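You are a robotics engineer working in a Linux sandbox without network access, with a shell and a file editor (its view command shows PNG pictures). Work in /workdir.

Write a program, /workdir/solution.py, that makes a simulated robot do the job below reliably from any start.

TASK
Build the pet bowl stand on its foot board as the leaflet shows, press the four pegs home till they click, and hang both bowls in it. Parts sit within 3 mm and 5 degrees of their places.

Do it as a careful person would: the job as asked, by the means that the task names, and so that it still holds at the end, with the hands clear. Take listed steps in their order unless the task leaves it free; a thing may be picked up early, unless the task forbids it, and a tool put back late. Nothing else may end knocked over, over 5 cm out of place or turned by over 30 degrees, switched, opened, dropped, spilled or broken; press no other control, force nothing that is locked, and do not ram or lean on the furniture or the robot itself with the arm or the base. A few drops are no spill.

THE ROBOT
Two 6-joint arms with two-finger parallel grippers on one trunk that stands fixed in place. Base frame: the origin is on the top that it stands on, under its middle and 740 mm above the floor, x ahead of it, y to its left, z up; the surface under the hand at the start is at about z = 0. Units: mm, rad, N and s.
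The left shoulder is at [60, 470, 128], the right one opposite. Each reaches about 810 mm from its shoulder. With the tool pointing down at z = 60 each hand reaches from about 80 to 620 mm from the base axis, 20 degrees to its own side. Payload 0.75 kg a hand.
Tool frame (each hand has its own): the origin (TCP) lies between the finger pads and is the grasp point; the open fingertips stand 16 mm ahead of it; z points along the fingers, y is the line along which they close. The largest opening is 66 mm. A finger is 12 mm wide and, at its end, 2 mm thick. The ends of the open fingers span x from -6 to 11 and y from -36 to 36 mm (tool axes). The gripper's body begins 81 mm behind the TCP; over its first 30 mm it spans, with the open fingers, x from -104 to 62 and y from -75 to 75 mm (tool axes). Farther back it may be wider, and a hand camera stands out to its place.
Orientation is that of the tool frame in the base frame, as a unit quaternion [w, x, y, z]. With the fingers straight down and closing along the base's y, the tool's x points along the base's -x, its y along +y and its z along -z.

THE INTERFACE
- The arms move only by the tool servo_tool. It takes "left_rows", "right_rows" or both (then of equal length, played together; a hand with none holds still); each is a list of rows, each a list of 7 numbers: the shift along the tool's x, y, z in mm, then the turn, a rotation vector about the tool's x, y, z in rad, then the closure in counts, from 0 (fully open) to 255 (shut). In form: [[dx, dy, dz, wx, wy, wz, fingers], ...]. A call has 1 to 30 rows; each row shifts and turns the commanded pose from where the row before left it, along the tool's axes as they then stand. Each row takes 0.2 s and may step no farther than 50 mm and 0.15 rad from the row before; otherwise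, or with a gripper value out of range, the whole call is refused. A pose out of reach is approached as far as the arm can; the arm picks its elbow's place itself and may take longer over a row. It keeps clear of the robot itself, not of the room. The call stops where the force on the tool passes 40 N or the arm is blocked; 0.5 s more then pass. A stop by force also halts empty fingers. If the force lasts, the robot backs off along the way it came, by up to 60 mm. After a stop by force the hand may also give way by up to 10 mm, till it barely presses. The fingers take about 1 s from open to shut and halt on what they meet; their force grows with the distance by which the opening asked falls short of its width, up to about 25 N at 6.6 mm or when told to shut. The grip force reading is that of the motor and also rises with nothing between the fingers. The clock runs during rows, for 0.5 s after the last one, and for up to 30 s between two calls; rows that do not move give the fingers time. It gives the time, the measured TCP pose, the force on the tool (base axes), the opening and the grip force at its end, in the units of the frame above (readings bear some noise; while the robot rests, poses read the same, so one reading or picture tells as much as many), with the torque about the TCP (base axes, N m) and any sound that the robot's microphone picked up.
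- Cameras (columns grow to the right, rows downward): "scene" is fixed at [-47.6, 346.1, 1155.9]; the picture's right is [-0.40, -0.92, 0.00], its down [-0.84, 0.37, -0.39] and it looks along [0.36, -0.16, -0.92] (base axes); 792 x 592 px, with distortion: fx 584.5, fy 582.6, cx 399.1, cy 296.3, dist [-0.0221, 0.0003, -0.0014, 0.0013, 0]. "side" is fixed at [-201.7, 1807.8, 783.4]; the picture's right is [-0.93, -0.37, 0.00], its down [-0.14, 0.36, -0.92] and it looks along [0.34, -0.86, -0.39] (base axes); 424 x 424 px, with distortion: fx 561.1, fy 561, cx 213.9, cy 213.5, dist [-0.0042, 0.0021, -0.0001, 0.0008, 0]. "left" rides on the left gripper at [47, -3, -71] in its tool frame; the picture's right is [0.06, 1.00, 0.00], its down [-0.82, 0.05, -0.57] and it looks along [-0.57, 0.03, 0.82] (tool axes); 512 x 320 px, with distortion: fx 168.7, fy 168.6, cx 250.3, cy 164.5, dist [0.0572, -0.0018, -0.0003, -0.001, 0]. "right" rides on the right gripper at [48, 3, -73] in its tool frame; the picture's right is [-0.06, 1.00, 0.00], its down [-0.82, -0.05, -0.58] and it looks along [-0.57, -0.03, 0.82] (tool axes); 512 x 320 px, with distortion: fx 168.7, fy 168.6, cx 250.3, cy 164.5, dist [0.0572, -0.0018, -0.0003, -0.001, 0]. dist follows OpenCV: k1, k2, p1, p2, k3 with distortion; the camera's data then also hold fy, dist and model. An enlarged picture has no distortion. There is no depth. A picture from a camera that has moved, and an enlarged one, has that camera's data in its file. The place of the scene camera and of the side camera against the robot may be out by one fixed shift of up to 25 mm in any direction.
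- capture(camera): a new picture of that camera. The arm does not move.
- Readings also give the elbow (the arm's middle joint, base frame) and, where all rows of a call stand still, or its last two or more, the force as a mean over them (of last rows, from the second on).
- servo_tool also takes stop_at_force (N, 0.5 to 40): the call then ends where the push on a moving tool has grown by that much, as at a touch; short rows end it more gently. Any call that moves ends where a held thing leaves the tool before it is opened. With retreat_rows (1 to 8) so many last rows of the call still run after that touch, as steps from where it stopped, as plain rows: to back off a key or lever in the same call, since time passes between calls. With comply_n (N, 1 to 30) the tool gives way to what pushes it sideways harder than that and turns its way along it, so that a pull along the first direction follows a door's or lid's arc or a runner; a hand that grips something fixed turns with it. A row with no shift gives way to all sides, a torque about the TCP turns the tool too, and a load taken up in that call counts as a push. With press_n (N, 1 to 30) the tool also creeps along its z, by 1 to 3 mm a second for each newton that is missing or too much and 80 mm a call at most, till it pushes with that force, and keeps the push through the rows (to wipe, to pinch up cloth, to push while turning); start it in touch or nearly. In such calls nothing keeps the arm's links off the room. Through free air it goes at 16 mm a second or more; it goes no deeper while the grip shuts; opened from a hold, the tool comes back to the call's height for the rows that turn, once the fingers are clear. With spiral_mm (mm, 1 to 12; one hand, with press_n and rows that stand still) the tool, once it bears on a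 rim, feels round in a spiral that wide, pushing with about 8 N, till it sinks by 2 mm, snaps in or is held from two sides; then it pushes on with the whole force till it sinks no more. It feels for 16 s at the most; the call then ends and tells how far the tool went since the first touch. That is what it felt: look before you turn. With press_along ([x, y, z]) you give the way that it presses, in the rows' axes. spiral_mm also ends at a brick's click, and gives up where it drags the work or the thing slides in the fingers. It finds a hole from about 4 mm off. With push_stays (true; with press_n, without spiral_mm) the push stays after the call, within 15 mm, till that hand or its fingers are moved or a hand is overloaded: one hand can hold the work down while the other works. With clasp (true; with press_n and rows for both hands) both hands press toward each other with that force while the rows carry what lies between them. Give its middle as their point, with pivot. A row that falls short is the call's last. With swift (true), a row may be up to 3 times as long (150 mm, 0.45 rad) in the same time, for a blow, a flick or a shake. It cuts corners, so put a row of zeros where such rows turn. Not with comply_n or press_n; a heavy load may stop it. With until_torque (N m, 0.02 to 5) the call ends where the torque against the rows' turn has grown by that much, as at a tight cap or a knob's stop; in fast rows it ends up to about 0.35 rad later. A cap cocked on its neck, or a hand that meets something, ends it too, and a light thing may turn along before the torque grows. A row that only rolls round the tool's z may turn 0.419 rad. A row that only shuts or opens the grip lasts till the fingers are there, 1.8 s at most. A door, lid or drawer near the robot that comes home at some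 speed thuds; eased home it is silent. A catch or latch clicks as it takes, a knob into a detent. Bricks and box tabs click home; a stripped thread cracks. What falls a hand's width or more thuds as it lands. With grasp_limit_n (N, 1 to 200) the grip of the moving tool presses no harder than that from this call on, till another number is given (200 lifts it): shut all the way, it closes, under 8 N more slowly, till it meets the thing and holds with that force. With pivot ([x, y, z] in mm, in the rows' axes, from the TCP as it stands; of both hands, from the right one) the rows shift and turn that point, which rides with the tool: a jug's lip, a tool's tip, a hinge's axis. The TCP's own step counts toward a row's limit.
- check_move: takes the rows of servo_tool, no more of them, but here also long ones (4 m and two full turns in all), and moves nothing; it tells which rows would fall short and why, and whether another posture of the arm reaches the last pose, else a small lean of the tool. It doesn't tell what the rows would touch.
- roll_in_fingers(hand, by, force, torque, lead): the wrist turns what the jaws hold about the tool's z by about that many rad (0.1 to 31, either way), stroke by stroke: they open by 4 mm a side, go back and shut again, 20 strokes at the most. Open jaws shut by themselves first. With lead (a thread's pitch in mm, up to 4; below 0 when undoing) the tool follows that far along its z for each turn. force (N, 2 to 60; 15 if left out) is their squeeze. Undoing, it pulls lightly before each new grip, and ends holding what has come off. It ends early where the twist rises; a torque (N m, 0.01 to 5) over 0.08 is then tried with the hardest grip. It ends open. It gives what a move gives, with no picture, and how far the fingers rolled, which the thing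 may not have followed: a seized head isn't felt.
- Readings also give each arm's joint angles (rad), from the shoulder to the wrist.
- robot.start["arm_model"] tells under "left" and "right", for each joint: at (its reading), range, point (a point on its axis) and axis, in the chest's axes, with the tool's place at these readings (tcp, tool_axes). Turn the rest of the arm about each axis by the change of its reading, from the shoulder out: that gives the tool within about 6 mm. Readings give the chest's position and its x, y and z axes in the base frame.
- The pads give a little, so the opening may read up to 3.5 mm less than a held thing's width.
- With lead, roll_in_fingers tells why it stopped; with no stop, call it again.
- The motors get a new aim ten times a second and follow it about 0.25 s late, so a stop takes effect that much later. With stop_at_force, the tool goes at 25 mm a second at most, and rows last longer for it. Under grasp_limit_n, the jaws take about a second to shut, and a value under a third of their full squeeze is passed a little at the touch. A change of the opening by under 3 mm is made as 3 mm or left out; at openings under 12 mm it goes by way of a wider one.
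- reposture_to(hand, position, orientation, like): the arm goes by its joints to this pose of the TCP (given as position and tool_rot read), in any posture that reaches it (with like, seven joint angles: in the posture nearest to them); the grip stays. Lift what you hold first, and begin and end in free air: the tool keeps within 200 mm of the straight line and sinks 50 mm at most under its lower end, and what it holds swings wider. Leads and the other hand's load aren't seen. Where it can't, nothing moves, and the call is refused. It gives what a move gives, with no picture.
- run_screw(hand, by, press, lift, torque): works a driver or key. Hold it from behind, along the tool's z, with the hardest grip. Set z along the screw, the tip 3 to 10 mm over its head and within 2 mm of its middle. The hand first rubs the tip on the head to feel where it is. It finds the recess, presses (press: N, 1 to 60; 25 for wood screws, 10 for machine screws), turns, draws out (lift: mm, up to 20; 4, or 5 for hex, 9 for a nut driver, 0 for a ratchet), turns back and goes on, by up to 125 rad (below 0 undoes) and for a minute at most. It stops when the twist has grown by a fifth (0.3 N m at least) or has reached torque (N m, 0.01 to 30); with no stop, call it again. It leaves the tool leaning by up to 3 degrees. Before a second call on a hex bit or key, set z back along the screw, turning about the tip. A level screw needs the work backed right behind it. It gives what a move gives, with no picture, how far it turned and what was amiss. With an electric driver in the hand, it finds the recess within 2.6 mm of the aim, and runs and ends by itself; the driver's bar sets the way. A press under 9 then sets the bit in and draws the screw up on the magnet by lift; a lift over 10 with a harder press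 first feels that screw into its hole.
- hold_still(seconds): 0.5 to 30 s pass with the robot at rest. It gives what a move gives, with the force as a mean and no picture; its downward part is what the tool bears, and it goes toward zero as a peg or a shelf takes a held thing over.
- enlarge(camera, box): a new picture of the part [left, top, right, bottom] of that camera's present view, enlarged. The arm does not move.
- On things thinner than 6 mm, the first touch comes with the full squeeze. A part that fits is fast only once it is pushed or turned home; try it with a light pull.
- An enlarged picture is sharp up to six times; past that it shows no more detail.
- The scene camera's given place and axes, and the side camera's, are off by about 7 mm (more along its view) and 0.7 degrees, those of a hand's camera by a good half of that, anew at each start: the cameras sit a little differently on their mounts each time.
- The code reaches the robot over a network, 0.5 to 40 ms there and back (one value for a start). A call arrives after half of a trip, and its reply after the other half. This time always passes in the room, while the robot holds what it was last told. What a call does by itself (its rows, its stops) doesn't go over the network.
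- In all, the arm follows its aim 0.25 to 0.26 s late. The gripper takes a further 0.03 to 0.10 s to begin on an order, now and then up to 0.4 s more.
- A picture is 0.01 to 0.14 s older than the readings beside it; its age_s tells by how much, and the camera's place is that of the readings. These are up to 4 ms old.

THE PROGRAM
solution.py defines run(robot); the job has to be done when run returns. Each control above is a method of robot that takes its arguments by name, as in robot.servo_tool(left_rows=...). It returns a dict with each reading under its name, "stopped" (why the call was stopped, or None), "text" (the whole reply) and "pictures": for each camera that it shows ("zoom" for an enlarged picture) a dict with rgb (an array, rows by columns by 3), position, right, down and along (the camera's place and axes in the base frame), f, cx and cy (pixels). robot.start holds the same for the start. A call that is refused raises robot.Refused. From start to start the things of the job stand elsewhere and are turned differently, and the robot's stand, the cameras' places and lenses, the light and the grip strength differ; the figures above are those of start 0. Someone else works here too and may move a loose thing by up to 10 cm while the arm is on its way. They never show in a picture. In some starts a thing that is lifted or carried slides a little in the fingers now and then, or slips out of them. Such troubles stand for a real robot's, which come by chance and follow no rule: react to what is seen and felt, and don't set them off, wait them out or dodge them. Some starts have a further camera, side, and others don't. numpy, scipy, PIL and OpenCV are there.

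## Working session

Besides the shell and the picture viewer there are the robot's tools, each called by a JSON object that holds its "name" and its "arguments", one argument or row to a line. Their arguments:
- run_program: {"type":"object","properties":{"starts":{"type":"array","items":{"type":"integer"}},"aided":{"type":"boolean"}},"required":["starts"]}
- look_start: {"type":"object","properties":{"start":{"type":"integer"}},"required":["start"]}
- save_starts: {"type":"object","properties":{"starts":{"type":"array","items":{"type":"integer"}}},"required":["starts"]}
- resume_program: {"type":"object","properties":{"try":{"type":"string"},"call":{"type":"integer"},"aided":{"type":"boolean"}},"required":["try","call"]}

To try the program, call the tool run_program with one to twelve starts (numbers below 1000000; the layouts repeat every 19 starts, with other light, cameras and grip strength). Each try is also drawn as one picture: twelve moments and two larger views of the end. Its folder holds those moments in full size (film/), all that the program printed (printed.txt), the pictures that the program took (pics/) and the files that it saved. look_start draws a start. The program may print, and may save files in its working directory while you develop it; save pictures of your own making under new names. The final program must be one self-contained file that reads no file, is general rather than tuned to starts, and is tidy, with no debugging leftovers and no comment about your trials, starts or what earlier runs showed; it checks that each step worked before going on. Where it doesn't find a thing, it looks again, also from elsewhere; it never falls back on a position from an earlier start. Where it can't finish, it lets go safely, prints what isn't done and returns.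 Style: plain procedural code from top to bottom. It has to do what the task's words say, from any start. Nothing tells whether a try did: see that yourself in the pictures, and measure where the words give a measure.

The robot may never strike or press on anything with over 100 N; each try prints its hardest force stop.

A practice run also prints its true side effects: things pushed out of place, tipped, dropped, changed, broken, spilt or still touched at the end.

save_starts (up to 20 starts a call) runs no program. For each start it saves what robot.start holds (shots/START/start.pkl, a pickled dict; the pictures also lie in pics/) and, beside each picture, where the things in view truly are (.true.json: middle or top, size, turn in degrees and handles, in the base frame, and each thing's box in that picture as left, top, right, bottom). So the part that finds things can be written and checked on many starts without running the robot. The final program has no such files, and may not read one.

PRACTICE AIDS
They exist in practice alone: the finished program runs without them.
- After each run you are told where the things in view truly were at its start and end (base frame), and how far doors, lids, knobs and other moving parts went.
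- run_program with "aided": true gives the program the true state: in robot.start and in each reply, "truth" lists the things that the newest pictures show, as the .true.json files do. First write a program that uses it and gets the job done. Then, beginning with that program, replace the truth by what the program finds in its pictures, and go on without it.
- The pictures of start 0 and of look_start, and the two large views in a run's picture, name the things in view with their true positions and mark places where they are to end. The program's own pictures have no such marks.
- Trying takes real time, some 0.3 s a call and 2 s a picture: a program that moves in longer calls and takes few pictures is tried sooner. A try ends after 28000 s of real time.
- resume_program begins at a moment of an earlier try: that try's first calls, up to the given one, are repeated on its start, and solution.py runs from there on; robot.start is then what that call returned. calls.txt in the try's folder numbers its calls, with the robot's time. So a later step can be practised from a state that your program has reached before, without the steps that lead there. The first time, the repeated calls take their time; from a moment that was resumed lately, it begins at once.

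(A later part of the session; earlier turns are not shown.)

```bash
cd /workdir && cat src/a_kin.py src/b_solid.py src/c_fit.py
```

```text
import functools
import itertools

import cv2
import numpy as np
from scipy.spatial.transform import Rotation

# ---------------------------------------------------------------- poses (mm, 4 x 4 matrices)

EX, EY, EZ = np.eye(3)


def unit(v):
    v = np.asarray(v, float)
    return v / np.linalg.norm(v)


def rot(v):
    return cv2.Rodrigues(np.asarray(v, float))[0]


def rotvec(R):
    return Rotation.from_matrix(R[:3, :3]).as_rotvec()


def pose(p=(0, 0, 0), R=None):
    T = np.eye(4)
    T[:3, 3] = p
    if R is not None:
        T[:3, :3] = R
    return T


def turned(axis, degrees):
    return pose(R=rot(axis * np.radians(degrees)))


def facing(p, z, y):
    """The pose at p with this z axis, and its y axis as near to y as can be."""
    z = unit(z)
    x = unit(np.cross(y, z))
    return pose(p, np.column_stack([x, np.cross(z, x), z]))


def inv(T):
    return pose(-T[:3, :3].T @ T[:3, 3], T[:3, :3].T)


def apply(T, pts):
    return np.asarray(pts, float) @ T[:3, :3].T + T[:3, 3]


def wrap(a):
    return (a + np.pi) % (2 * np.pi) - np.pi


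def twist(x):
    return pose(x[:3], rot(x[3:]))


def untwist(T):
    return np.r_[T[:3, 3], rotvec(T)]


def adjoint(T):
    """Carries a small twist from T's frame to the frame that T is given in."""
    (x, y, z), A = T[:3, 3], np.zeros((6, 6))
    A[:3, :3] = A[3:, 3:] = T[:3, :3]
    A[:3, 3:] = np.array([[0, -z, y], [z, 0, -x], [-y, x, 0]]) @ T[:3, :3]
    return A


def blend(A, B, s):
    return pose(A[:3, 3] + s * (B[:3, 3] - A[:3, 3]), A[:3, :3] @ rot(s * rotvec(inv(A) @ B)))


def gap(A, B):
    """Distance (mm) and angle (degrees) between two poses."""
    c = ((A[:3, :3] * B[:3, :3]).sum() - 1) / 2
    return np.linalg.norm(A[:3, 3] - B[:3, 3]), np.degrees(np.arccos(min(max(c, -1), 1)))


def doubt(shift, turn):
    """Covariance of a twist from its spread along (mm) and about (degrees) the three axes."""
    return np.diag(np.r_[np.ones(3) * shift, np.radians(np.ones(3) * turn)] ** 2 + 1e-12)


def spread(T, shift, turn, frame=None):
    """The same in T's frame, for a spread given in another frame (by default the base's axes at T)."""
    A = adjoint(inv(T) @ (pose(T[:3, 3]) if frame is None else frame))
    return A @ doubt(shift, turn) @ A.T


# ---------------------------------------------------------------- the arms' kinematics

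SHOULDER = {'left': np.array([60., 470, 128]), 'right': np.array([60., -470, 128])}
SIDE = {'left': -1, 'right': 1}
OTHER = {'left': 'right', 'right': 'left'}
UPPER, CRANK, FORE, HAND = 305.9, 0.1959, 300.0, 199.7
Q_MIN = np.array([-3.054, -1.815, 0.035, -3.054, -1.833, -3.054])
Q_MAX = np.array([3.054, 1.222, 3.107, 3.054, 2.199, 3.054])


def link_frames(hand, q):
    """Poses of the upper arm, the forearm, the rolled forearm at the wrist, and the tool."""
    s, R1 = SIDE[hand], rot(EZ * SIDE[hand] * q[0])
    upper = pose(SHOULDER[hand], R1 @ rot(EY * (q[1] + CRANK)))
    fore = pose(upper[:3, 3] + upper[:3, 2] * UPPER, R1 @ rot(EY * (q[1] + q[2])))
    wrist = pose(fore[:3, 3] + fore[:3, 2] * FORE, fore[:3, :3] @ rot(EZ * s * q[3]))
    R6 = wrist[:3, :3] @ rot(EY * q[4]) @ rot(EZ * s * q[5])
    return upper, fore, wrist, pose(wrist[:3, 3] + R6[:, 2] * HAND, R6)


def fk(hand, q):
    return link_frames(hand, q)[3]


def jacobian(hand, q, point=(0, 0, 0)):
    """How a point of the tool shifts and the tool turns with each joint, in the base's axes."""
    (upper, fore, wrist, tool), s = link_frames(hand, q), SIDE[hand]
    points = np.array([T[:3, 3] for T in (upper, upper, fore, wrist, wrist, wrist)])
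    axes = np.array([s * EZ, upper[:3, 1], fore[:3, 1], s * fore[:3, 2], wrist[:3, 1], s * tool[:3, 2]])
    return np.vstack([np.cross(axes, apply(tool, point) - points).T, axes.T])


def ik(hand, T, near=None):
    """Joint angles for a tool pose (elbow up), or None if it is too far."""
    s = SIDE[hand]
    w = T[:3, 3] - T[:3, 2] * HAND - SHOULDER[hand]
    r, d = np.hypot(w[0], w[1]), np.linalg.norm(w)
    if d > UPPER + FORE - 0.01 or d < 20:
        return None
    turn = np.arctan2(w[1], w[0])
    bend = np.arccos((d * d - UPPER ** 2 - FORE ** 2) / (2 * UPPER * FORE))
    lean = np.arctan2(r, w[2]) - np.arctan2(FORE * np.sin(bend), UPPER + FORE * np.cos(bend))
    M = (rot(EZ * turn) @ rot(EY * (lean + bend))).T @ T[:3, :3]
    a, b, c = np.arctan2(M[1, 2], M[0, 2]), np.arccos(min(max(M[2, 2], -1), 1)), np.arctan2(M[2, 1], -M[2, 0])
    q = np.array([s * turn, lean - CRANK, bend + CRANK, s * a, b, s * c])
    if near is not None:
        if near[4] < 0:
            q[3:] = q[3] + np.pi, -b, q[5] + np.pi
        q[[0, 3, 5]] = (near + wrap(q - near))[[0, 3, 5]]
    return q


def read_pose(reply, hand):
    w, x, y, z = reply[hand + '_tool_rot']
    return pose(reply[hand + '_position'], Rotation.from_quat([x, y, z, w]).as_matrix())


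def read_joints(reply, hand):
    """The joint angles of a reply, sharpened by the tool's pose, which is given more finely."""
    q = np.delete(np.array(reply[hand + '_joint angles'], float), 2)
    T, read = fk(hand, q), read_pose(reply, hand)
    weight = np.r_[np.full(6, 1 / 3e-4), np.full(3, 1 / 0.05), np.full(3, 1 / 6e-4)]
    miss = np.r_[np.zeros(6), read[:3, 3] - T[:3, 3], rotvec(read @ inv(T))]
    return q + np.linalg.lstsq(np.vstack([np.eye(6), jacobian(hand, q)]) * weight[:, None], miss * weight, rcond=None)[0]


# ---------------------------------------------------------------- six-sided solids, for clearance and for lines of sight

def solid(low, high, step=12.0):
    """The solid between two level rectangles (x0, x1, y0, y1, z): its planes, skin points and ball."""
    corners = np.array([[[[r[i], r[2 + j], r[4]] for r in (low, high)] for j in (0, 1)] for i in (0, 1)], float)
    centre, planes = corners.mean((0, 1, 2)), []
    for axis, end in np.ndindex(3, 2):
        face = np.take(corners, end, axis)
        n = unit(np.cross(face[1, 1] - face[0, 0], face[1, 0] - face[0, 1]))
        n *= np.sign(n @ (face[0, 0] - centre))
        planes.append(np.r_[n, -n @ face[0, 0]])
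    shares = [np.linspace(0, 1, int(np.linalg.norm(np.diff(corners, axis=k), axis=3).mean() / step) + 2) for k in range(3)]
    grid = np.stack(np.meshgrid(*shares), -1).reshape(-1, 3)
    u, v, w = (np.c_[1 - s, s] for s in grid[(grid % 1 == 0).any(1)].T)
    return dict(planes=np.array(planes), skin=np.einsum('ni,nj,nk,ijkd->nd', u, v, w, corners), centre=centre,
                radius=np.linalg.norm(corners - centre, axis=3).max())


def box(x0, x1, y0, y1, z0, z1, step=12.0):
    return solid((x0, x1, y0, y1, z0), (x0, x1, y0, y1, z1), step)


def walls_of(bodies, grow=0.0):
    """The planes, in the base frame, of a list of (solid, pose)."""
    return np.array([s['planes'] @ inv(T) for s, T in bodies]).reshape(-1, 6, 4) - [0, 0, 0, grow]


def heights(walls, pts):
    return walls[..., :3] @ np.transpose(pts) + walls[..., 3:]


def clearance(bodies, walls, enough=40.0):
    """The least distance from the bodies to the walls, or enough if it is more than that."""
    centres = [apply(T, s['centre']) for s, T in bodies]
    close = heights(walls, centres).max(1) - [s['radius'] for s, _ in bodies] < enough
    return min([enough] + [heights(walls[near], apply(T, s['skin'])).max(1).min()
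                           for (s, T), near in zip(bodies, close.T) if near.any()])


def screened(walls, pts, eye):
    """Which points the walls hide from the eye."""
    if walls is None or not len(walls) or not len(pts):
        return np.zeros(len(pts), bool)
    a, b = heights(walls, pts), heights(walls, [eye])
    t = a / np.where(np.abs(a - b) < 1e-9, 1e-9, a - b)
    enter, leave = np.where(a > 0, t, 0).max(1), np.where(b > 0, t, 1).min(1)
    return ((enter < leave) & ~((a > 0) & (b > 0)).any(1)).any(0)


FINGERS = {s: [solid((a, b, *sorted((s * c, s * d)), z0), (e, f, *sorted((s * g, s * h)), z1), step)
               for a, b, c, d, z0, e, f, g, h, z1, step in ((-10.3, 13.3, 0, 13.4, -10, -0.7, 9.4, 0, 1.5, 16.3, 4.5),
                                                            (-20, 19.5, 2, 25.5, -36, -10.3, 13.3, 0, 13.4, -10, 9),
                                                            (-26, 30.5, 4, 28, -52, -20, 19.5, 2, 25.5, -36, 12),
                                                            (-26, 30.5, 5, 28, -82, -26, 30.5, 4, 28, -52, 14))] for s in (1, -1)}
PALM = [box(-24, 24, -76, 76, -106, -81, 16), box(-106, -30, -24, 24, -140, -88, 18), box(-36, 30, -34, 34, -225, -106, 22)]
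HAND_CAMERA = box(22, 66, -13, 13, -94, -66)
UPPER_ARM, FOREARM = box(-75, 30, -42, 42, -20, 330, 45), box(-32, 32, -34, 34, -25, 290, 32)
PEDESTAL = [(box(-58, 58, -58, 58, -128, 35, 999), np.eye(4)), (box(-220, -60, -70, 70, -128, -60, 999), np.eye(4))] + [
    (box(-r, r, -0.42 * r, 0.42 * r, -128, z, 999), turned(EZ, 45 * k)) for r, z in ((104, -115), (72, -43)) for k in range(4)]
BENCH_TOP, NEXT_BENCH = box(-900, 1500, -1500, 1500, -100, 0, 2000), box(60, 1500, -1500, -660, 0, 260, 2000)
MAST = [box(-54, 54, -54, 54, 0, 45, 2000), box(-45, 40, -40, 40, 45, 125, 2000), solid((-45, 28, -28, 28, 125), (-400, 28, -28, 28, 900), 2000)]


def hand_bodies(T, width):
    """The hand's solids with its tool at T: the eight of the fingers first, its camera last."""
    sides = {s: T @ pose(EY * s * width / 2) for s in FINGERS}
    return [(f, sides[s]) for s in FINGERS for f in FINGERS[s]] + [(s, T) for s in PALM + [HAND_CAMERA]]


# ---------------------------------------------------------------- shapes as edge points

def edge_points(a, b, n1, n2, r, step=2.0):
    """Rows of point, direction, the two faces' normals and the rounding, along one edge."""
    a, b = np.asarray(a, float), np.asarray(b, float)
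    n = max(1, int(round((np.linalg.norm(b - a) - 2 * abs(r)) / step)))
    d = unit(b - a)
    a, b = a + d * abs(r), b - d * abs(r)
    return [np.r_[a + (b - a) * (i + 0.5) / n, d, n1, n2, r] for i in range(n)]


def ring_points(centre, radius, faces, r=0.0, step=2.0):
    """The same for a level circle; its two faces' normals are given in degrees from straight up toward outward."""
    n = max(16, int(2 * np.pi * radius / step))
    rows = []
    for a in (np.arange(n) + 0.5) * 2 * np.pi / n:
        e = np.array([np.cos(a), np.sin(a), 0])
        rows.append(np.concatenate([centre + radius * e, np.cross(EZ, e), *[np.cos(f) * EZ + np.sin(f) * e for f in np.radians(faces)], [r]]))
    return rows


def block_shape(solids, cuts=(), bevel=0.3, step=2.0):
    """Edge points and filled cells of boxes (x0, x1, y0, y1, z0, z1) with boxes cut out."""
    every = np.array(list(solids) + list(cuts), float).reshape(-1, 3, 2)
    marks = [np.unique(every[:, k]) for k in range(3)]
    mid = np.stack(np.meshgrid(*[(m[1:] + m[:-1]) / 2 for m in marks], indexing='ij'), -1)
    inside = [((mid > b[:, 0]) & (mid < b[:, 1])).all(-1) for b in every]
    filled = np.any(inside[:len(solids)], 0) & ~np.any(inside[len(solids):] + [np.zeros_like(inside[0])], 0)
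    padded, rows, axes = np.pad(filled, 1), [], np.eye(3)
    for k in range(3):
        i, j = (k + 1) % 3, (k + 2) % 3
        grid = padded.transpose(k, i, j)
        for u, v in np.ndindex(len(marks[i]), len(marks[j])):
            four = grid[1:-1, u:u + 2, v:v + 2].reshape(-1, 4)
            code = np.where(four.sum(1) == 1, four.argmax(1), np.where(four.sum(1) == 3, 4 + four.argmin(1), -1))
            ends = np.r_[0, np.flatnonzero(np.diff(code)) + 1, len(code)]
            for lo, hi in zip(ends, ends[1:]):
                c = code[lo]
                if c >= 0:
                    s = 1 if c < 4 else -1
                    at = marks[i][u] * axes[i] + marks[j][v] * axes[j]
                    rows += edge_points(at + marks[k][lo] * axes[k], at + marks[k][hi] * axes[k],
                                        s * (1 - c % 4 // 2 * 2) * axes[i], s * (1 - c % 2 * 2) * axes[j],
                                        bevel if c < 4 else -1e-3, step)
    boxes = []
    for u, v in np.ndindex(filled.shape[1:]):
        ends = np.flatnonzero(np.diff(np.r_[0, filled[:, u, v], 0]))
        boxes += [[marks[0][[lo, hi]], marks[1][u:u + 2], marks[2][v:v + 2]] for lo, hi in ends.reshape(-1, 2)]
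    return dict(edges=np.array(rows), boxes=np.array(boxes), holes=[], rods=[])


def hidden(shape, pts, eye, behind=False):
    """Which points (in the shape's frame) the shape hides from the eye, or lies behind."""
    ray = (eye - pts) * (-3.0 if behind else 1.0)
    ray[np.abs(ray) < 1e-9] = 1e-9
    out = np.zeros(len(pts), bool)
    if len(shape['boxes']):
        t = (shape['boxes'][None] - pts[:, None, :, None]) / ray[:, None, :, None]
        t0, t1 = np.maximum(t.min(3).max(2), 0), np.minimum(t.max(3).min(2), 1)
        hit = t1 > t0
        for x, y, radius in shape['holes']:
            free = [np.hypot(pts[:, :1] + s * ray[:, :1] - x, pts[:, 1:2] + s * ray[:, 1:2] - y) < radius for s in (t0, t1)]
            hit &= ~(free[0] & free[1])
        out |= hit.any(1)
    for radius, z0, z1 in shape['rods']:
        t = np.sort((np.array([z0, z1]) - pts[:, 2:]) / ray[:, 2:], 1).clip(0, 1)
        near = (-(pts[:, :2] * ray[:, :2]).sum(1) / (ray[:, :2] ** 2).sum(1)).clip(t[:, 0], t[:, 1])
        out |= (t[:, 1] > t[:, 0]) & (np.linalg.norm(pts[:, :2] + near[:, None] * ray[:, :2], axis=1) < radius)
    return out


def visible_edges(shape, eye, up):
    """Point, direction, outward normal, outline flag, level (1 upper, -1 lower) and rounding of the edge points that face the eye."""
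    E = shape['edges']
    P, D, N1, N2, r = E[:, :3], E[:, 3:6], E[:, 6:9], E[:, 9:12], E[:, 12:]
    centre = P - r * (N1 + N2)
    ray = eye - centre
    dist = np.linalg.norm(ray, axis=1, keepdims=True)
    ray = ray / dist
    a, b = (ray * N1).sum(1), (ray * N2).sum(1)
    rod = ~N1.any(1)
    outline = rod | ((r[:, 0] >= 0) & (np.minimum(a, b) < 0))
    side = np.cross(D, ray)
    side /= np.linalg.norm(side, axis=1, keepdims=True) + 1e-9
    side *= np.where(rod | ((side * (N1 + N2)).sum(1) > 0), 1, -1)[:, None]
    N = np.where(outline[:, None], side, (N1 + N2) * 0.7071)
    N[rod] += ray[rod] * (r / dist)[rod]
    P = centre + r * N
    keep = (rod | np.where(r[:, 0] >= 0, np.maximum(a, b) > 0.03, np.minimum(a, b) > 0.1))
    keep &= np.abs((D * ray).sum(1)) < 0.995
    keep[keep] = ~hidden(shape, P[keep] + N[keep] * (0.25 + 0.45 * r[keep] * ~rod[keep, None]), eye)
    level = ((N1 + N2) @ up * (r[:, 0] >= 0)).round() * (np.abs(D @ up) < 0.3)
    return P[keep], D[keep], side[keep], outline[keep], level[keep], r[keep, 0]


# ---------------------------------------------------------------- pictures

def as_view(pic):
    R = np.column_stack([pic['right'], pic['down'], pic['along']])
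    u, _, vt = np.linalg.svd(R)
    return dict(T=pose(pic['position'], u @ vt), f=np.array([pic['f'], pic.get('fy', pic['f'])]),
                c=np.array([pic['cx'], pic['cy']]), dist=pic.get('dist'),
                rgb=cv2.GaussianBlur(pic['rgb'].astype(np.float32), (0, 0), 0.7))


def pixels(view, pts):
    """Pixels of points given in the camera's frame."""
    xy = pts[..., :2] / np.maximum(pts[..., 2:], 1e-3)
    if view['dist'] is not None:
        k1, k2, p1, p2 = view['dist'][:4]
        x, y = xy[..., 0].clip(-2.5, 2.5), xy[..., 1].clip(-2.5, 2.5)
        rr = x * x + y * y
        g = 1 + k1 * rr + k2 * rr * rr
        xy = np.stack([x * g + 2 * p1 * x * y + p2 * (rr + 2 * x * x), y * g + p1 * (rr + 2 * y * y) + 2 * p2 * x * y], -1)
    return xy * view['f'] + view['c']


def project(view, pts):
    return pixels(view, apply(inv(view['T']), pts))


def in_picture(view, uv, margin=2):
    h, w = view['rgb'].shape[:2]
    return (uv[..., 0] > margin) & (uv[..., 0] < w - 1 - margin) & (uv[..., 1] > margin) & (uv[..., 1] < h - 1 - margin)


def sample(img, uv):
    uv = np.asarray(uv, np.float32)
    flat = uv.reshape(len(uv), -1, 2)
    out = cv2.remap(img, flat[..., 0], flat[..., 1], cv2.INTER_LINEAR, borderMode=cv2.BORDER_REPLICATE)
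    return out.reshape(uv.shape[:-1] + img.shape[2:])
```

```bash
cd /workdir && cat src/d_loc.py src/e_parts.py
```

```text
def ramp(x, lo, hi):
    return ((x - lo) / (hi - lo)).clip(0, 1)


def chroma(rgb):
    x = np.log(rgb + 6.0)
    return np.stack([x[..., 0] - x[..., 1], x[..., 1] - x[..., 2]], -1)


def bench_colour(view):
    """The chroma of the bare bench in a picture that shows much of it."""
    grid = np.stack(np.meshgrid(np.arange(120, 600, 10.), np.arange(-450, 650, 10.), [0.]), -1).reshape(-1, 3)
    seen = apply(inv(view['T']), grid)
    uv = pixels(view, seen)
    rgb = sample(view['rgb'], uv[in_picture(view, uv) & (seen[:, 2] > 50)])
    c, light = chroma(rgb), rgb.mean(1)
    plain = (c[:, 0] < np.percentile(c[:, 0], 40)) & (light > 0.6 * np.median(light))
    return np.median(c[plain], 0)


def material_map(view, material):
    """How much each pixel looks like the material, 0 to 1."""
    if material not in view:
        if 'chroma' not in view:
            view['chroma'] = chroma(view['rgb']) - view['grey']
        a, b, light = view['chroma'][..., 0], view['chroma'][..., 1], view['rgb'].mean(2)
        glare = ramp(light, 190, 240)
        if material == 'pine':
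            m = ramp(0.5 * a + b + 0.09 * glare, 0.10, 0.22) * ramp(a - 0.45 * b, 0.21, 0.13)
        elif material == 'board':
            m = ramp(a - 0.3 * b + 0.05 * glare, 0.14, 0.24) * ramp(b - 0.35 * a, -0.02, 0.06)
        elif material == 'beech':
            m = ramp(a + 0.06 * glare, 0.13, 0.20) * ramp(b + 0.06 * glare, 0.12, 0.20) * ramp(a - 0.5 * b + 0.03 * glare, 0.03, 0.09)
        elif material == 'peg':
            a, b = (cv2.GaussianBlur(c, (0, 0), 1.2) for c in (a, b))
            m = np.maximum(ramp(a, 0.14, 0.30) * ramp(a - 1.2 * b, 0.02, 0.12) * ramp(light, 150, 120), ramp(a - 0.6 * b, 0.10, 0.17) * ramp(light, 70, 50))
        elif material == 'finger':
            ratio = np.log((view['rgb'] + 12) / (view['open'] + 12))
            m = ramp(np.abs(ratio - np.median(ratio[:len(ratio) // 3], (0, 1))).max(2), 0.05, 0.18)
        else:
            m = ramp(b + 0.3 * np.abs(a), 0.0, -0.04) * ramp(light, 60, 90)
        view[material] = m.astype(np.float32)
    return view[material]


def outline_field(view, material):
    """For each of twelve outward directions, the distance to the material's nearest such outline."""
    key = material + ' outline'
    if key not in view:
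        m = cv2.GaussianBlur(material_map(view, material), (0, 0), 1.0)
        gx, gy = cv2.Sobel(m, cv2.CV_32F, 1, 0), cv2.Sobel(m, cv2.CV_32F, 0, 1)
        solid = (m > 0.5).astype(np.uint8)
        rim = (solid > cv2.erode(solid, np.ones((3, 3), np.uint8))) & (np.hypot(gx, gy) > 0.4)
        v, u = np.nonzero(rim)
        angle = np.arctan2(-gy[v, u], -gx[v, u])
        field = np.empty((12,) + m.shape, np.uint8)
        for k in range(12):
            near = np.abs(wrap(angle - k * np.pi / 6)) < 0.42
            img = np.ones(m.shape, np.uint8)
            img[v[near], u[near]] = 0
            field[k] = 2 * cv2.distanceTransform(img, cv2.DIST_L2, 3).clip(0, 127)
        view[key] = field
    return view[key]


def edges_in_view(view, shape, T, walls=None, fine=True):
    """The edge points of a shape that a picture shows, with their pixels and outward normals there.

    A fine fit leaves out a lower edge where the upper one, which shows better, runs close beside it, and blunt inner edges."""
    eye = view['T'][:3, 3]
    P, D, N, outline, level, rounding = visible_edges(shape, apply(inv(T), eye), T[2, :3])
    C = inv(view['T']) @ T
    seen = apply(C, P)
    uv = pixels(view, seen)
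    along = pixels(view, apply(C, P + 0.1 * D)) - uv
    length = np.linalg.norm(along, axis=1) + 1e-9
    normal = along[:, ::-1] * [1, -1] / length[:, None]
    normal *= np.where(((pixels(view, apply(C, P + 0.1 * N)) - uv) * normal).sum(1) < 0, -1, 1)[:, None]
    keep = in_picture(view, uv, 3) & (seen[:, 2] > 25)
    if fine and shape['material'] == 'peg':
        keep &= outline
    elif fine:
        lower, upper = np.flatnonzero(keep & (level < 0)), np.flatnonzero(keep & (level > 0) & ~outline)
        apart = uv[lower, None] - uv[upper]
        near = np.maximum(7, 3 * view['f'][0] / seen[lower, 2:])
        beside = (np.abs((apart * normal[lower, None]).sum(2)) < near) & (np.abs(D[lower] @ D[upper].T) > 0.9)
        beside &= np.linalg.norm(apart, axis=2) < 1.5 * near + 1.5 * np.abs(P[lower] @ T[2, :3] - (P[upper] @ T[2, :3])[:, None]).T * view['f'][0] / seen[lower, 2:]
        keep[lower[beside.any(1)]], outline[upper[beside.any(0)]] = False, True
        keep &= outline | (rounding < 0.7)
    keep[keep] = ~screened(walls, apply(T, P[keep] + 0.4 * N[keep]), eye)
    return P[keep], N[keep], outline[keep], uv[keep], normal[keep], length[keep] * 10, level[keep]


def stands_clear(view, pts):
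    """Which points have no other part of the same material behind them."""
    eye = view['T'][:3, 3]
    return ~screened(view.get('backdrop'), eye + 4 * (pts - eye), eye)


def outline_points(view, shape, T, walls=None):
    """Some points of a shape's outline: in its frame, their pixels, their outward directions (of twelve) and weights."""
    P, N, outline, uv, normal, *_ = edges_in_view(view, shape, T, walls, False)
    outline[outline] = ~hidden(shape, P[outline] + 1.2 * N[outline], apply(inv(T), view['T'][:3, 3]), True)
    outline[outline] = stands_clear(view, apply(T, P[outline] + 1.2 * N[outline]))
    pick = np.flatnonzero(outline)[np.linspace(0, outline.sum() - 1, min(outline.sum(), 80)).astype(int)]
    bins = np.round(np.arctan2(normal[pick, 1], normal[pick, 0]) * 6 / np.pi).astype(int) % 12
    weight = np.bincount(bins, minlength=12)[bins] ** -0.45
    return P[pick], uv[pick], bins, weight / max(weight.sum(), 1e-9)


def outline_match(view, shape, T):
    """How well a shape's outline lies on its material's, 0 to 1."""
    _, uv, bins, weight = outline_points(view, shape, T)
    u, v = (uv + 0.5).astype(int).T
    return 1 / (1 + (outline_field(view, shape['material'])[bins, v, u] / 4.0) ** 2) @ weight


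def search(view, shape, T, cov, walls=None, count=900):
    """Coarse pose: of many drawn from the prior, the one whose outline best matches the material's."""
    field, rng = outline_field(view, shape['material']), np.random.default_rng(0)
    root, C = np.linalg.cholesky(cov + 1e-12 * np.eye(6)), inv(view['T']) @ T
    mean, scatter, best = np.zeros(6), np.eye(6) * 1.3, 0.0
    for turn in range(6 if count > 400 else 4):
        P, _, bins, weight = outline_points(view, shape, T @ twist(root @ mean), walls)
        if len(P) < 8:
            break
        z = mean + rng.standard_normal((count * (2 if turn == 0 else 1), 6)) @ np.linalg.cholesky(scatter).T
        z[0] = mean
        x = z @ root.T
        moved = P @ (C[:3, :3] @ Rotation.from_rotvec(x[:, 3:]).as_matrix()).transpose(0, 2, 1)
        uv = pixels(view, moved + apply(C, x[:, :3])[:, None])
        reach = max(1.5, 0.3 * np.median(np.linalg.norm(uv - uv[0], axis=2)))
        inside = in_picture(view, uv)
        at = np.where(inside[..., None], uv + 0.5, 0).astype(int)
        score = np.where(inside, 1 / (1 + (field[bins, at[..., 1], at[..., 0]] / (2 * reach)) ** 2), 0.3) @ weight
        order = np.argsort(0.002 * (z ** 2).sum(1) - score)[:25]
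        mean, best = z[order[0]], score[order[0]]
        scatter = (z[order] - mean).T @ (z[order] - mean) / 25 + 1e-5 * np.eye(6)
    return T @ twist(root @ mean), best


def find_edges(view, material, uv, normal, outline, level, reach):
    """Offsets (px) along the normals, and weights, of the three likeliest edges at each point."""
    s = np.arange(-reach - 2.5, reach + 2.51, 0.5)
    at = uv[:, None] + s[None, :, None] * normal[:, None]
    side = normal[:, None, ::-1] * [1, -1]
    rgb = sum(sample(view['rgb'], at + k * side) for k in (-1.2, 0, 1.2)) / 3
    g = np.linalg.norm(rgb[:, 2:] - rgb[:, :-2], axis=2) * 100 / (rgb[:, 1:-1].mean(2) + 30)
    left, mid, right = g[:, 3:-5], g[:, 4:-4], g[:, 5:-3]
    if material == 'peg':
        light = np.log(rgb[..., 1] + 10)
        sides = ramp(light[:, 10:] - light[:, :-10], 0.08, 0.4)
    else:
        own = sample(material_map(view, material), at)
        inner, outer = own[:, :-10], own[:, 10:]
        sides = np.where(outline[:, None], inner * (1 - 0.5 * outer), 0.5 * inner * outer)
        sides = np.where(level[:, None] > 0, np.maximum(sides, 0.8 * np.maximum(inner, outer * ~outline[:, None])), sides)
    strength = sides * mid / (mid + 10) * ((mid >= left) & (mid > right) & (mid > 1.5))
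    offset = s[5:-5] + 0.25 * (left - right) / np.minimum(left - 2 * mid + right, -1e-6)
    top = np.argsort(-strength, 1)[:, :3]
    return np.take_along_axis(offset, top, 1), np.take_along_axis(strength, top, 1)


def refine(views, shape, T, prior, cov, walls=None, start=1.5):
    """Fine pose from the edges in the pictures: the pose, its covariance and the share of outline found."""
    info, post, share = np.linalg.inv(cov + 1e-12 * np.eye(6)), cov, 0.0
    for slack in (start, 0.6 * start, 0.35 * start, 0.3, 0.25):
        found = []
        for view in views:
            P, N, outline, uv, normal, scale, level = edges_in_view(view, shape, T, walls)
            if len(P):
                C = inv(view['T']) @ T
                px = view['f'][0] / apply(C, P)[:, 2]
                tol = np.maximum(slack * px, 0.4 + 0.6 * slack)
                offset, strength = find_edges(view, shape['material'], uv, normal, outline, level, int(min(2.5 * np.median(tol) + 1, 30)))
                move = [pixels(view, apply(C, P + 0.01 * e)) - uv for e in np.eye(3)]
                J = np.column_stack([(m * normal).sum(1) * 100 for m in move])
                noise = np.hypot(0.3, 0.2 * px) * np.sqrt(np.maximum(1, 3 / scale)) * np.where((level < 0) & (apply(T, P)[:, 2] < 5), 2.5, 1)
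                due = outline * np.where(stands_clear(view, apply(T, P + N)), 1, 0.3)
                found.append((np.c_[J, np.cross(P, J)], offset, strength, tol, noise, due))
        if not found:
            return T, cov, 0.0
        J, offset, strength, tol, noise, due = map(np.concatenate, zip(*found))
        away, x, rows = untwist(inv(prior) @ T), np.zeros(6), np.arange(len(J))
        for _ in range(4):
            miss = offset - (J @ x)[:, None]
            vote = strength / (1 + (miss / tol[:, None]) ** 2) ** 2
            pick = vote.argmax(1)
            w = vote[rows, pick] / noise ** 2
            post = np.linalg.inv(J.T @ (J * w[:, None]) + info)
            x = post @ (J.T @ (w * offset[rows, pick]) - info @ away)
        T = T @ twist(x)
        good = ((np.abs(miss) < 2 * tol[:, None]) & (strength > 0.12)).any(1)
        share = good @ due / max(due.sum(), 10)
    return T, post, share


# ---------------------------------------------------------------- the parts (origin in the middle, z up as built)

CORNERS = [(145 * i, 66 * j) for i in (-1, 1) for j in (-1, 1)]
BOWL_HOLES = [(-70, 0), (70, 0)]
HOLDER_HOLES = [(x, 0) for x in (-66, -22, 22, 66)]


def lying(axis, quarters):
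    return rot(axis * quarters * np.pi / 2)


def rail_shape(length, body, height, cuts=()):
    h = height / 2
    return block_shape([(-body / 2, body / 2, -7, 7, -h, h), (-length / 2, length / 2, -4, 4, -h, h)], cuts, 0.9)


def with_rings(shape, rings):
    return dict(shape, edges=np.vstack([shape['edges']] + rings))


def leg_shape():
    shape = block_shape([(-15, 15, -15, 15, -36.7, 53.5), (-8, 8, -8, 8, -53.5, -36.7)],
                        [(7.6, 16, -4.25, 4.25, 25.7, 54), (-4.25, 4.25, 7.6, 16, 25.7, 54)], 0.3, 1.5)
    return with_rings(shape, [ring_points(EZ * 53.5, 4.25, (0, -90))])


def top_shape():
    shape = block_shape([(-170, 170, -85, 85, -7, 7)], bevel=0.6, step=3)
    E = shape['edges']
    holes = [(x, y, 56.5) for x, y in BOWL_HOLES] + [(x, y, 4.75) for x, y in CORNERS]
    shape.update(edges=E[(np.abs(E[:, 0]) < 163) | (np.abs(E[:, 1]) < 78)], holes=holes)
    return with_rings(shape, [ring_points([x, y, 7 * up], r, (90 - 90 * up, -90), 0.2, 3) for x, y, r in holes for up in (1, -1)])


def peg_shape():
    rings = (21, 7.5, (0, 45), 0), (19.5, 9, (45, 90), 0), (9, 9, (180, 90), 0.3), (-21, 4, (180, 90), 1.6)
    rows = [row for z, radius, faces, r in rings for row in ring_points(EZ * z, radius, faces, r)]
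    for radius, lo, hi in ((9, 9.7, 19.5), (4, -19, 8.5)):
        rows += [np.r_[0, 0, z, way * EZ, np.zeros(6), radius] for z in np.arange(lo, hi, 1.3) for way in (1, -1)]
    return dict(edges=np.array(rows), boxes=[], holes=[], rods=[(8.6, 9.2, 19.3), (3.7, -19.5, 9.2)])


def bowl_shape():
    return dict(edges=np.array(ring_points(EZ * 20.5, 63.5, (0, 90), 0.8, 3)), boxes=[], holes=[], rods=[])


def holder_shape():
    shape = block_shape([(-85, 85, -15, 15, -10, 10)], step=3)
    return with_rings(shape, [ring_points([x, y, 10], 4.4, (0, -90)) for x, y in HOLDER_HOLES])


def board_shape():
    return block_shape([(-170, 170, -85, 85, -12, 12)], [(x - 8.5, x + 8.5, y - 8.5, y + 8.5, -6, 13) for x, y in CORNERS], 0.3, 2.5)


def finger_shape(width):
    """The outline of the two fingers as their hand's camera sees it, in the tool's frame."""
    wires = [((14.2, 13.1, -9.3), (9.4, 1.3, 16.1)), ((9.4, 0, 16.1), (-0.7, 0, 16.3)), ((-0.7, 0, 16.3), (-22.9, 6.3, -45))]
    rows = []
    for side in (1, -1):
        for wire in np.add(wires, [0, width / 2, 0]) * [1, side, 1]:
            rows += edge_points(*wire[::side], np.zeros(3), np.zeros(3), 0.0, 1.5)[1:-1]
    return dict(edges=np.array(rows), boxes=[], holes=[], rods=[], material='finger', half=(15, 40, 20))


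def rail_rests(height):
    return [pose((0, 0, height / 2)), pose((0, 0, 7), lying(EX, 1))]


# rests: the ways it can lie on the bench; twins: turns that look alike from afar; same: turns that change nothing.
HALF_TURNS = [np.eye(3), lying(EZ, 2), lying(EX, 2), lying(EY, 2)]
SHAPES = {
    'board': dict(board_shape(), material='board', count=1, half=(170, 85, 12), rests=[pose((0, 0, 12))]),
    'top': dict(top_shape(), material='pine', count=1, half=(170, 85, 7), rests=[pose((0, 0, 7))]),
    'holder': dict(holder_shape(), material='beech', count=1, half=(85, 15, 10), rests=[pose((0, 0, 10))]),
    'leg': dict(leg_shape(), material='pine', count=4, half=(15, 15, 53.5), rests=[pose((0, 0, 15), lying(EY, 1))],
                twins=[lying(EZ, k) for k in range(4)]),
    'long rail': dict(rail_shape(272.6, 258.6, 28, [(-4.25, 4.25, 2.1, 8, -6, 15)]), material='pine', count=2,
                      half=(136.3, 7, 14), rests=rail_rests(28), twins=HALF_TURNS),
    'end rail': dict(rail_shape(114.6, 100.6, 28), material='pine', count=2, half=(57.3, 7, 14), rests=rail_rests(28)),
    'cross rail': dict(rail_shape(126.6, 116.6, 20), material='pine', count=1, half=(63.3, 7, 10), rests=rail_rests(20)),
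    'peg': dict(peg_shape(), material='peg', count=4, half=(9, 9, 21), rests=[pose((0, 0, 7.3), rot(EY * np.radians(80)))]),
    'bowl': dict(bowl_shape(), material='steel', count=2, half=(63.5, 63.5, 20.5), rests=[pose((0, 0, 20.5))]),
}


def hull_solids(kind):
    x, y, z = SHAPES[kind]['half']
    if kind == 'bowl':
        return [(solid((-47, 47, -21, 21, -z), (-61, 61, -26, 26, z)), turned(EZ, 45 * k)) for k in range(4)]
    if kind == 'peg':
        return [(box(-8.5, 8.5, -8.5, 8.5, 9, z, 6), np.eye(4)), (box(-4, 4, -4, 4, -z, 9, 6), np.eye(4))]
    if kind == 'leg':
        return [(box(-x, x, -y, y, -36.7, z), np.eye(4)), (box(-8, 8, -8, 8, -z, -36.7), np.eye(4))]
    return [(box(-x, x, -y, y, -z, z), np.eye(4))]


HULLS = {kind: hull_solids(kind) for kind in SHAPES}
```

```bash
cd /workdir && cat src/f_find.py src/g_belief.py
```

```text
# ---------------------------------------------------------------- finding the parts from above

BENCH = (30, 760, -560, 790)


def on_plane(view, uv, z):
    """Where the rays of pixels of an undistorted picture meet a level plane."""
    ray = np.c_[(np.reshape(uv, (-1, 2)) - view['c']) / view['f'], np.ones(np.size(uv) // 2)] @ view['T'][:3, :3].T
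    return view['T'][:3, 3] + ray * ((z - view['T'][2, 3]) / ray[:, 2:])


def stitch(tiles):
    """One picture from enlarged ones of the same camera."""
    f = tiles[0]['f']
    corners = np.array([(np.array([[0, 0], t['rgb'].shape[1::-1]]) - t['c']) * f / t['f'] for t in tiles])
    lo, hi = corners[:, 0].min(0), corners[:, 1].max(0)
    size = tuple(int(n) for n in hi - lo)
    rgb, weight = np.zeros(size[::-1] + (3,), np.float32), np.full(size[::-1], 1e-6, np.float32)
    for t in tiles:
        k = f / t['f']
        M = np.c_[np.diag(k), -t['c'] * k - lo]
        w = cv2.distanceTransform(np.pad(np.ones(np.subtract(t['rgb'].shape[:2], 4), np.uint8), 2), cv2.DIST_L1, 3)
        w = cv2.warpAffine(np.minimum(w, 25), M, size)
        rgb += cv2.warpAffine(t['rgb'], M, size) * w[..., None]
        weight += w
    return dict(tiles[0], c=-lo, rgb=rgb / weight[..., None])


def hull_pixels(view, shape, T, grow=0.0):
    half = np.array(shape['half']) + grow
    if shape['material'] == 'steel':
        a = np.linspace(0, 2 * np.pi, 24)
        pts = np.r_[np.c_[np.cos(a), np.sin(a), a * 0 + 1] * half, np.c_[np.cos(a), np.sin(a), a * 0 - 1.4] * half * 0.7]
    else:
        pts = (np.array(list(np.ndindex(2, 2, 2))) * 2 - 1) * half
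    return cv2.convexHull(project(view, apply(T, pts)).clip(-1e4, 1e4).round().astype(np.int32))


def edge_support(view, shape, T, walls):
    """How well a picture bears out every edge of a shape, inner ones too."""
    P, N, outline, uv, normal, _, level = edges_in_view(view, shape, T, walls)
    if not len(P):
        return 0.0
    px = view['f'][0] / apply(inv(view['T']) @ T, P)[:, 2]
    offset, strength = find_edges(view, shape['material'], uv, normal, outline, level, int(0.7 * np.median(px)) + 2)
    return ((strength * (np.abs(offset) < np.maximum(0.7 * px, 1.0)[:, None])).max(1).clip(0, 0.3) - 0.1).sum()


def guesses(view, kind, contour, level):
    """Poses of a part lying on the bench whose outline fits a blob's, with their scores."""
    shape, field = SHAPES[kind], outline_field(view, SHAPES[kind]['material'])
    rim = on_plane(view, contour, 10 + level)
    step = np.roll(rim, -7, 0) - np.roll(rim, 7, 0)
    yaws = np.radians(np.arange(180))
    votes = np.exp(-(wrap(2 * (np.arctan2(step[:, 1], step[:, 0])[:, None] - yaws)) / 0.12) ** 2).sum(0)
    peaks = (votes >= np.roll(votes, 1)) & (votes > np.roll(votes, -1)) & (votes > 0.35 * votes.max())
    yaws = yaws[peaks][np.argsort(-votes[peaks])[:3]]
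    yaws = {'leg': np.r_[yaws, yaws + np.pi], 'peg': np.arange(24) * np.pi / 12, 'bowl': [0.0]}.get(kind, yaws)
    box = cv2.boundingRect(contour)
    pitch = max(2, int(np.sqrt(box[2] * box[3] / 2500)))
    spots = np.stack(np.meshgrid(np.arange(box[0], box[0] + box[2], pitch), np.arange(box[1], box[1] + box[3], pitch)), -1).reshape(-1, 2)
    hull, middle, found = cv2.convexHull(contour), contour[:, 0].mean(0), []
    spots = spots[[cv2.pointPolygonTest(hull, (int(u), int(v)), True) > -pitch for u, v in spots]]
    for rest in shape['rests']:
        for yaw in yaws:
            T = pose(on_plane(view, middle, rest[2, 3] + level)[0], rot(EZ * yaw) @ rest[:3, :3])
            _, uv, bins, weight = outline_points(view, shape, T)
            if len(uv) < 8:
                continue
            at = (spots[:, None] + uv - middle + 0.5).astype(int).clip(0, np.array(field.shape[:0:-1]) - 1)
            score = 1 / (1 + (field[bins, at[..., 1], at[..., 0]] / (3.0 + 1.5 * pitch)) ** 2) @ weight
            T[:3, 3] = on_plane(view, spots[score.argmax()], T[2, 3])[0]
            found.append((score.max(), kind, rest, T))
    return found


def find_parts(view, kinds, area, level=0.0, loose=0.0):
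    """Every part of these kinds (of one material) that a picture from above shows lying at a level, best first."""
    material, found = SHAPES[kinds[0]]['material'], []
    mm = view['T'][2, 3] / view['f'][0]
    least = (1200 if material == 'steel' else 0.8 * min(np.prod(sorted(SHAPES[k]['half'])[::2]) for k in kinds)) / mm ** 2
    mask = cv2.morphologyEx((material_map(view, material) > 0.5).astype(np.uint8) * area, cv2.MORPH_OPEN, np.ones((3, 3), np.uint8))
    for _ in range(40):
        contour = max(cv2.findContours(mask, cv2.RETR_EXTERNAL, cv2.CHAIN_APPROX_NONE)[0], key=cv2.contourArea, default=None)
        if contour is None or cv2.contourArea(contour) < least:
            break
        extent = max(cv2.minAreaRect(contour)[1]) * mm
        tried = [g for k in kinds if 0.7 < extent / max(SHAPES[k]['half']) < 9 for g in guesses(view, k, contour, level)]
        best = None
        for _, kind, rest, T in sorted((g for g in tried if g[0] > 0.35), key=lambda g: -g[0])[:3]:
            shape = SHAPES[kind]
            cov = spread(T, (3, 3, 1), (0.3, 0.3, 6 if kind == 'peg' else 2)) + loose * spread(T, 25, 1, view['T'])
            U, _, share = refine([view], shape, search(view, shape, T, cov, count=200)[0], T, cov)
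            score = outline_match(view, shape, U) + share
            if score > 1.2 and (best is None or score > best['score']):
                best = dict(kind=kind, T=U, seen=inv(view['T']) @ U, rest=pose(EZ * level) @ rest, score=score)
            if score > 1.7:
                break
        before = mask.sum()
        if best is not None:
            cv2.fillConvexPoly(mask, hull_pixels(view, SHAPES[best['kind']], best['T'], 2), 0)
        if before - mask.sum() > 0.5 * least:
            found.append(best)
        else:
            cv2.drawContours(mask, [contour], -1, 0, -1)
    return sorted(found, key=lambda p: -p['score'])


def find_leaflet(view, area):
    """The leaflet as an obstacle: it rises from the longest straight front edge of white paper on the bench."""
    xs, ys = np.arange(380, 740, 2.0), np.arange(-450, 750, 4.0)
    uv = project(view, np.stack(np.broadcast_arrays(xs[None], ys[:, None], 0.0), -1))
    rgb, free = sample(view['rgb'], uv), (sample(area, uv) > 0) & in_picture(view, uv)
    light, tint = rgb.min(2), np.abs(chroma(rgb) - view['grey']).max(2)
    step = np.minimum(light[:, 6:-1], light[:, 7:]) / (np.maximum(light[:, :-7], light[:, 2:-5]) + 5)
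    edge = (step > 1.3) & (tint[:, 6:-1] < 0.15) & free[:, 6:-1] & free[:, 2:-5] & (light[:, 6:-1] > 1.15 * np.median(light[free]))
    row, column = np.nonzero(edge & ~np.roll(edge, 1, 1))
    pts, best = np.c_[xs[column] + 11, ys[row]], None
    for slope, x in itertools.product(np.arange(-0.3, 0.3, 0.01), np.arange(380, 760, 3)):
        on = pts[np.abs(pts[:, 0] - x - slope * pts[:, 1]) < 3.5]
        if len(on) > 50:
            counts = np.searchsorted(on[:, 1], on[:, 1] + 440) - np.arange(len(on))
            on = on[counts.argmax():][:counts.max()]
            score = min(len(on), 90) - 0.15 * on[:, 0].mean()
            if len(on) > 50 and (best is None or score > best[0]):
                best = score, on
    if best is None:
        return []
    slope, x = np.polyfit(best[1][:, 1], best[1][:, 0], 1)
    y = (best[1][0, 1] + best[1][-1, 1]) / 2
    return [(solid((-4, 180, -213, 213, 0), (135, 180, -213, 213, 262), 2000), pose((x + slope * y, y, 0), rot(-EZ * np.arctan(slope))))]


# ---------------------------------------------------------------- where everything is: one Kalman filter over a tree of frames

state = {}
things = {}
arms = {}
WOBBLE, JITTER = doubt(0.7, 0.2), doubt(0.1, 0.03)


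def hang(name, parent, T, cov, **more):
    """Enters a frame afresh, with its pose relative to its parent (None is the room)."""
    if name not in things:
        n = len(state['cov'])
        state['cov'] = np.pad(state['cov'], (0, 6))
        things[name] = dict(at=slice(n, n + 6), gain=np.eye(6))
    things[name].update(parent=parent, T=T, **more)
    at = things[name]['at']
    state['cov'][at], state['cov'][:, at] = 0, 0
    state['cov'][at, at] = cov


def loosen(name, cov):
    at = things[name]['at']
    state['cov'][at, at] += cov


def locate(name):
    return np.eye(4) if name is None else locate(things[name]['parent']) @ things[name]['T']


def sensitivity(name):
    """How the filter's errors move a frame, in its own axes."""
    if name is None:
        return np.zeros((6, len(state['cov'])))
    thing = things[name]
    J = adjoint(inv(thing['T'])) @ sensitivity(thing['parent'])
    J[:, thing['at']] += thing['gain']
    return J


def relative(name, frame):
    """The pose of one frame in another, its sensitivity and its covariance."""
    T = inv(locate(frame)) @ locate(name)
    H = sensitivity(name) - adjoint(inv(T)) @ sensitivity(frame)
    return T, H, H @ state['cov'] @ H.T


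def rehang(name, parent, cov):
    """Lets a frame ride with another parent from now on, keeping what is known of it."""
    T, H, _ = relative(name, parent)
    P, at = state['cov'], things[name]['at']
    P[at] = H @ P
    P[:, at] = P @ H.T
    things[name].update(parent=parent, T=T)
    loosen(name, cov)


def correct(H, info, pull):
    """The filter's update for a measurement given by its information matrix and vector."""
    P = state['cov']
    K = P @ H.T @ np.linalg.inv(np.eye(6) + info @ H @ P @ H.T)
    P = P - K @ info @ H @ P
    state['cov'], change = (P + P.T) / 2, K @ pull
    for thing in things.values():
        thing['T'] = thing['T'] @ twist(thing['gain'] @ change[thing['at']])
    for hand, arm in arms.items():
        arm['offsets'] = arm['offsets'] + change[things[hand + ' arm']['at']]


def expect(name, frame, T, cov):
    """Tells the filter about where a frame must be in another."""
    now, H, _ = relative(name, frame)
    info = np.linalg.inv(cov)
    correct(H, info, info @ untwist(inv(now) @ T))


def note_joints(hand, q):
    """Takes in a joint reading. What the arm's model misses changes as the arm travels."""
    arm, node, tool = arms[hand], things[hand + ' arm'], things[hand]
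    T = fk(hand, q + arm['offsets'])
    far, angle = gap(T, node['T'])
    keep = np.exp(-far / 400 - angle / 80)
    arm['q'], node['T'] = q, T
    node['gain'] = np.kron(np.eye(2), T[:3, :3].T) @ jacobian(hand, q + arm['offsets'])
    tool['T'] = twist(keep * untwist(tool['T']))
    state['cov'][tool['at']] *= keep
    state['cov'][:, tool['at']] *= keep
    loosen(hand, (1 - keep ** 2) * WOBBLE + min(1.0, far + 3 * angle) * JITTER)


def parts(*kinds):
    return [name for name, thing in things.items() if 'kind' in thing and (not kinds or thing['kind'] in kinds)]


def kind_of(name):
    return things[name]['kind']


def held(hand):
    return next((name for name in parts() if things[name]['parent'] == hand), None)


def joints(hand):
    return arms[hand]['q'] + arms[hand]['offsets']


def part_bodies(name, T=None):
    T = locate(name) if T is None else T
    return [(s, T @ U) for s, U in HULLS[kind_of(name)]]


def arm_bodies(hand, q=None, width=None, load=None):
    """The solids of an arm and of its load, given as (part, pose in the tool's frame)."""
    base = things[hand + ' base']['T']
    upper, fore, _, tool = (base @ T for T in link_frames(hand, joints(hand) if q is None else q))
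    tool = tool @ things[hand]['T']
    bodies = [(UPPER_ARM, upper), (FOREARM, fore)] + hand_bodies(tool, arms[hand]['width'] if width is None else width)
    return (part_bodies(load[0], tool @ load[1]) if load else []) + bodies


def room_bodies(skip=()):
    """Everything but the arms and the parts named."""
    fixed = [(s, things[hand + ' base']['T'] @ pose(SHOULDER[hand]) @ U) for hand in SIDE for s, U in PEDESTAL]
    loose = [body for name in parts() if name not in skip and not things[name]['lost'] for body in part_bodies(name)]
    return [(s, np.eye(4)) for s in [BENCH_TOP, NEXT_BENCH] + MAST] + fixed + state['fixtures'] + loose


# ---------------------------------------------------------------- looking

def take_picture(camera, points=None, most=6.0):
    """A picture, enlarged so far that it just shows the points."""
    robot, lens, frame = state['robot'], state['lens'][camera], camera + ' camera'
    size, zoom = np.array(lens['rgb'].shape[1::-1]), 1.0
    if points is not None:
        uv = project(dict(lens, T=locate(frame)), points).clip(0, size)
        zoom = min(most, (size / (np.ptp(uv, axis=0) + 6)).min())
    if zoom > 1.15:
        corner = ((uv.min(0) + uv.max(0) - size / zoom) / 2).clip(0, size - size / zoom)
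        picture = robot.enlarge(camera=camera, box=[int(v) for v in np.r_[corner, corner + size / zoom]])['pictures']['zoom']
    else:
        picture = robot.capture(camera=camera)['pictures'][camera]
    return dict(as_view(picture), T=locate(frame), frame=frame, grey=lens['grey'])


def screens(view, name):
    """The walls that may stand between a picture's camera and a part."""
    walls = [walls_of(room_bodies([name])[1:], -0.3)]
    for hand in SIDE:
        own, bodies = view['frame'] == hand + ' camera', arm_bodies(hand)
        margin = 0.7 if own else 0.7 + 2 * np.sqrt(np.diag(relative(hand, view['frame'])[2])[:3].max())
        walls.append(walls_of(bodies[:-1] if own else bodies, min(margin, 6)))
    walls, reach = np.concatenate(walls), np.linalg.norm(SHAPES[kind_of(name)]['half']) + 25
    h = heights(walls, [view['T'][:3, 3], locate(name)[:3, 3]])
    return walls[~((h[..., 0] > 0) & (h[..., 1] > reach)).any(1) & (h[..., 0].max(1) > 0)]


def observe(view, name, shape=None, least=0.6):
    """Matches a part's edges in a picture and corrects the filter: True or False, None if it hardly shows."""
    view['T'], T = locate(view['frame']), locate(name)
    shape, walls = (shape, None) if shape else (SHAPES[kind_of(name)], screens(view, name))
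    alike = [other for other in parts() if other != name and not things[other]['lost'] and SHAPES[kind_of(other)]['material'] == shape['material']]
    view['backdrop'] = walls_of([body for other in alike for body in part_bodies(other)])
    P, N, outline, _, _, scale, _ = edges_in_view(view, shape, T, walls)
    if outline.sum() < 12 or scale[outline].sum() < 25:
        return None
    _, H, cov = relative(name, view['frame'])
    prior = 2 * cov + doubt(0.4, 0.2)
    across = np.c_[N, np.cross(P, N)]
    U, unsure = T, np.sqrt(((across @ prior) * across).sum(1).mean())
    if unsure > 1.6:
        U = search(view, shape, T, prior, walls, 900 if unsure > 6 else 300)[0]
    U, post, share = refine([view], shape, U, T, prior, walls, min(1.5, 1.2 * unsure))
    shift = untwist(inv(T) @ U)
    if share < least or shift @ np.linalg.solve(prior, shift) > 30:
        return False
    info = np.linalg.inv(post) - np.linalg.inv(prior)
    extent = np.square(shape['half'])
    soften = np.linalg.inv(np.eye(6) + info @ doubt(0.15, np.degrees(0.3 / np.sqrt(extent.sum() - extent))))
    correct(H, soften @ info, soften @ np.linalg.solve(post, shift))
    return True


def recheck(view, name, slack, shape=None):
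    """Observes a part; if it is not where it was thought to be, searches for it within a slack."""
    seen = observe(view, name, shape)
    if seen is False:
        before = state['cov'].copy()
        loosen(name, slack)
        seen = observe(view, name, shape, 0.7)
        if not seen:
            state['cov'] = before
    return seen


def nearby(camera, count=4):
    """The parts that look largest from a camera."""
    view = dict(state['lens'][camera], T=locate(camera + ' camera'))
    seen = {name: apply(inv(view['T']), locate(name)[:3, 3]) for name in parts() if not things[name]['lost']}
    size = {name: max(SHAPES[kind_of(name)]['half']) / np.linalg.norm(p) for name, p in seen.items()
            if p[2] > 30 and in_picture(view, pixels(view, p), -40)}
    return sorted(size, key=size.get, reverse=True)[:count]


def corners_of(name, grow=0.0):
    return apply(locate(name), (np.array(list(np.ndindex(2, 2, 2))) * 2 - 1) * np.add(SHAPES[kind_of(name)]['half'], grow))
```

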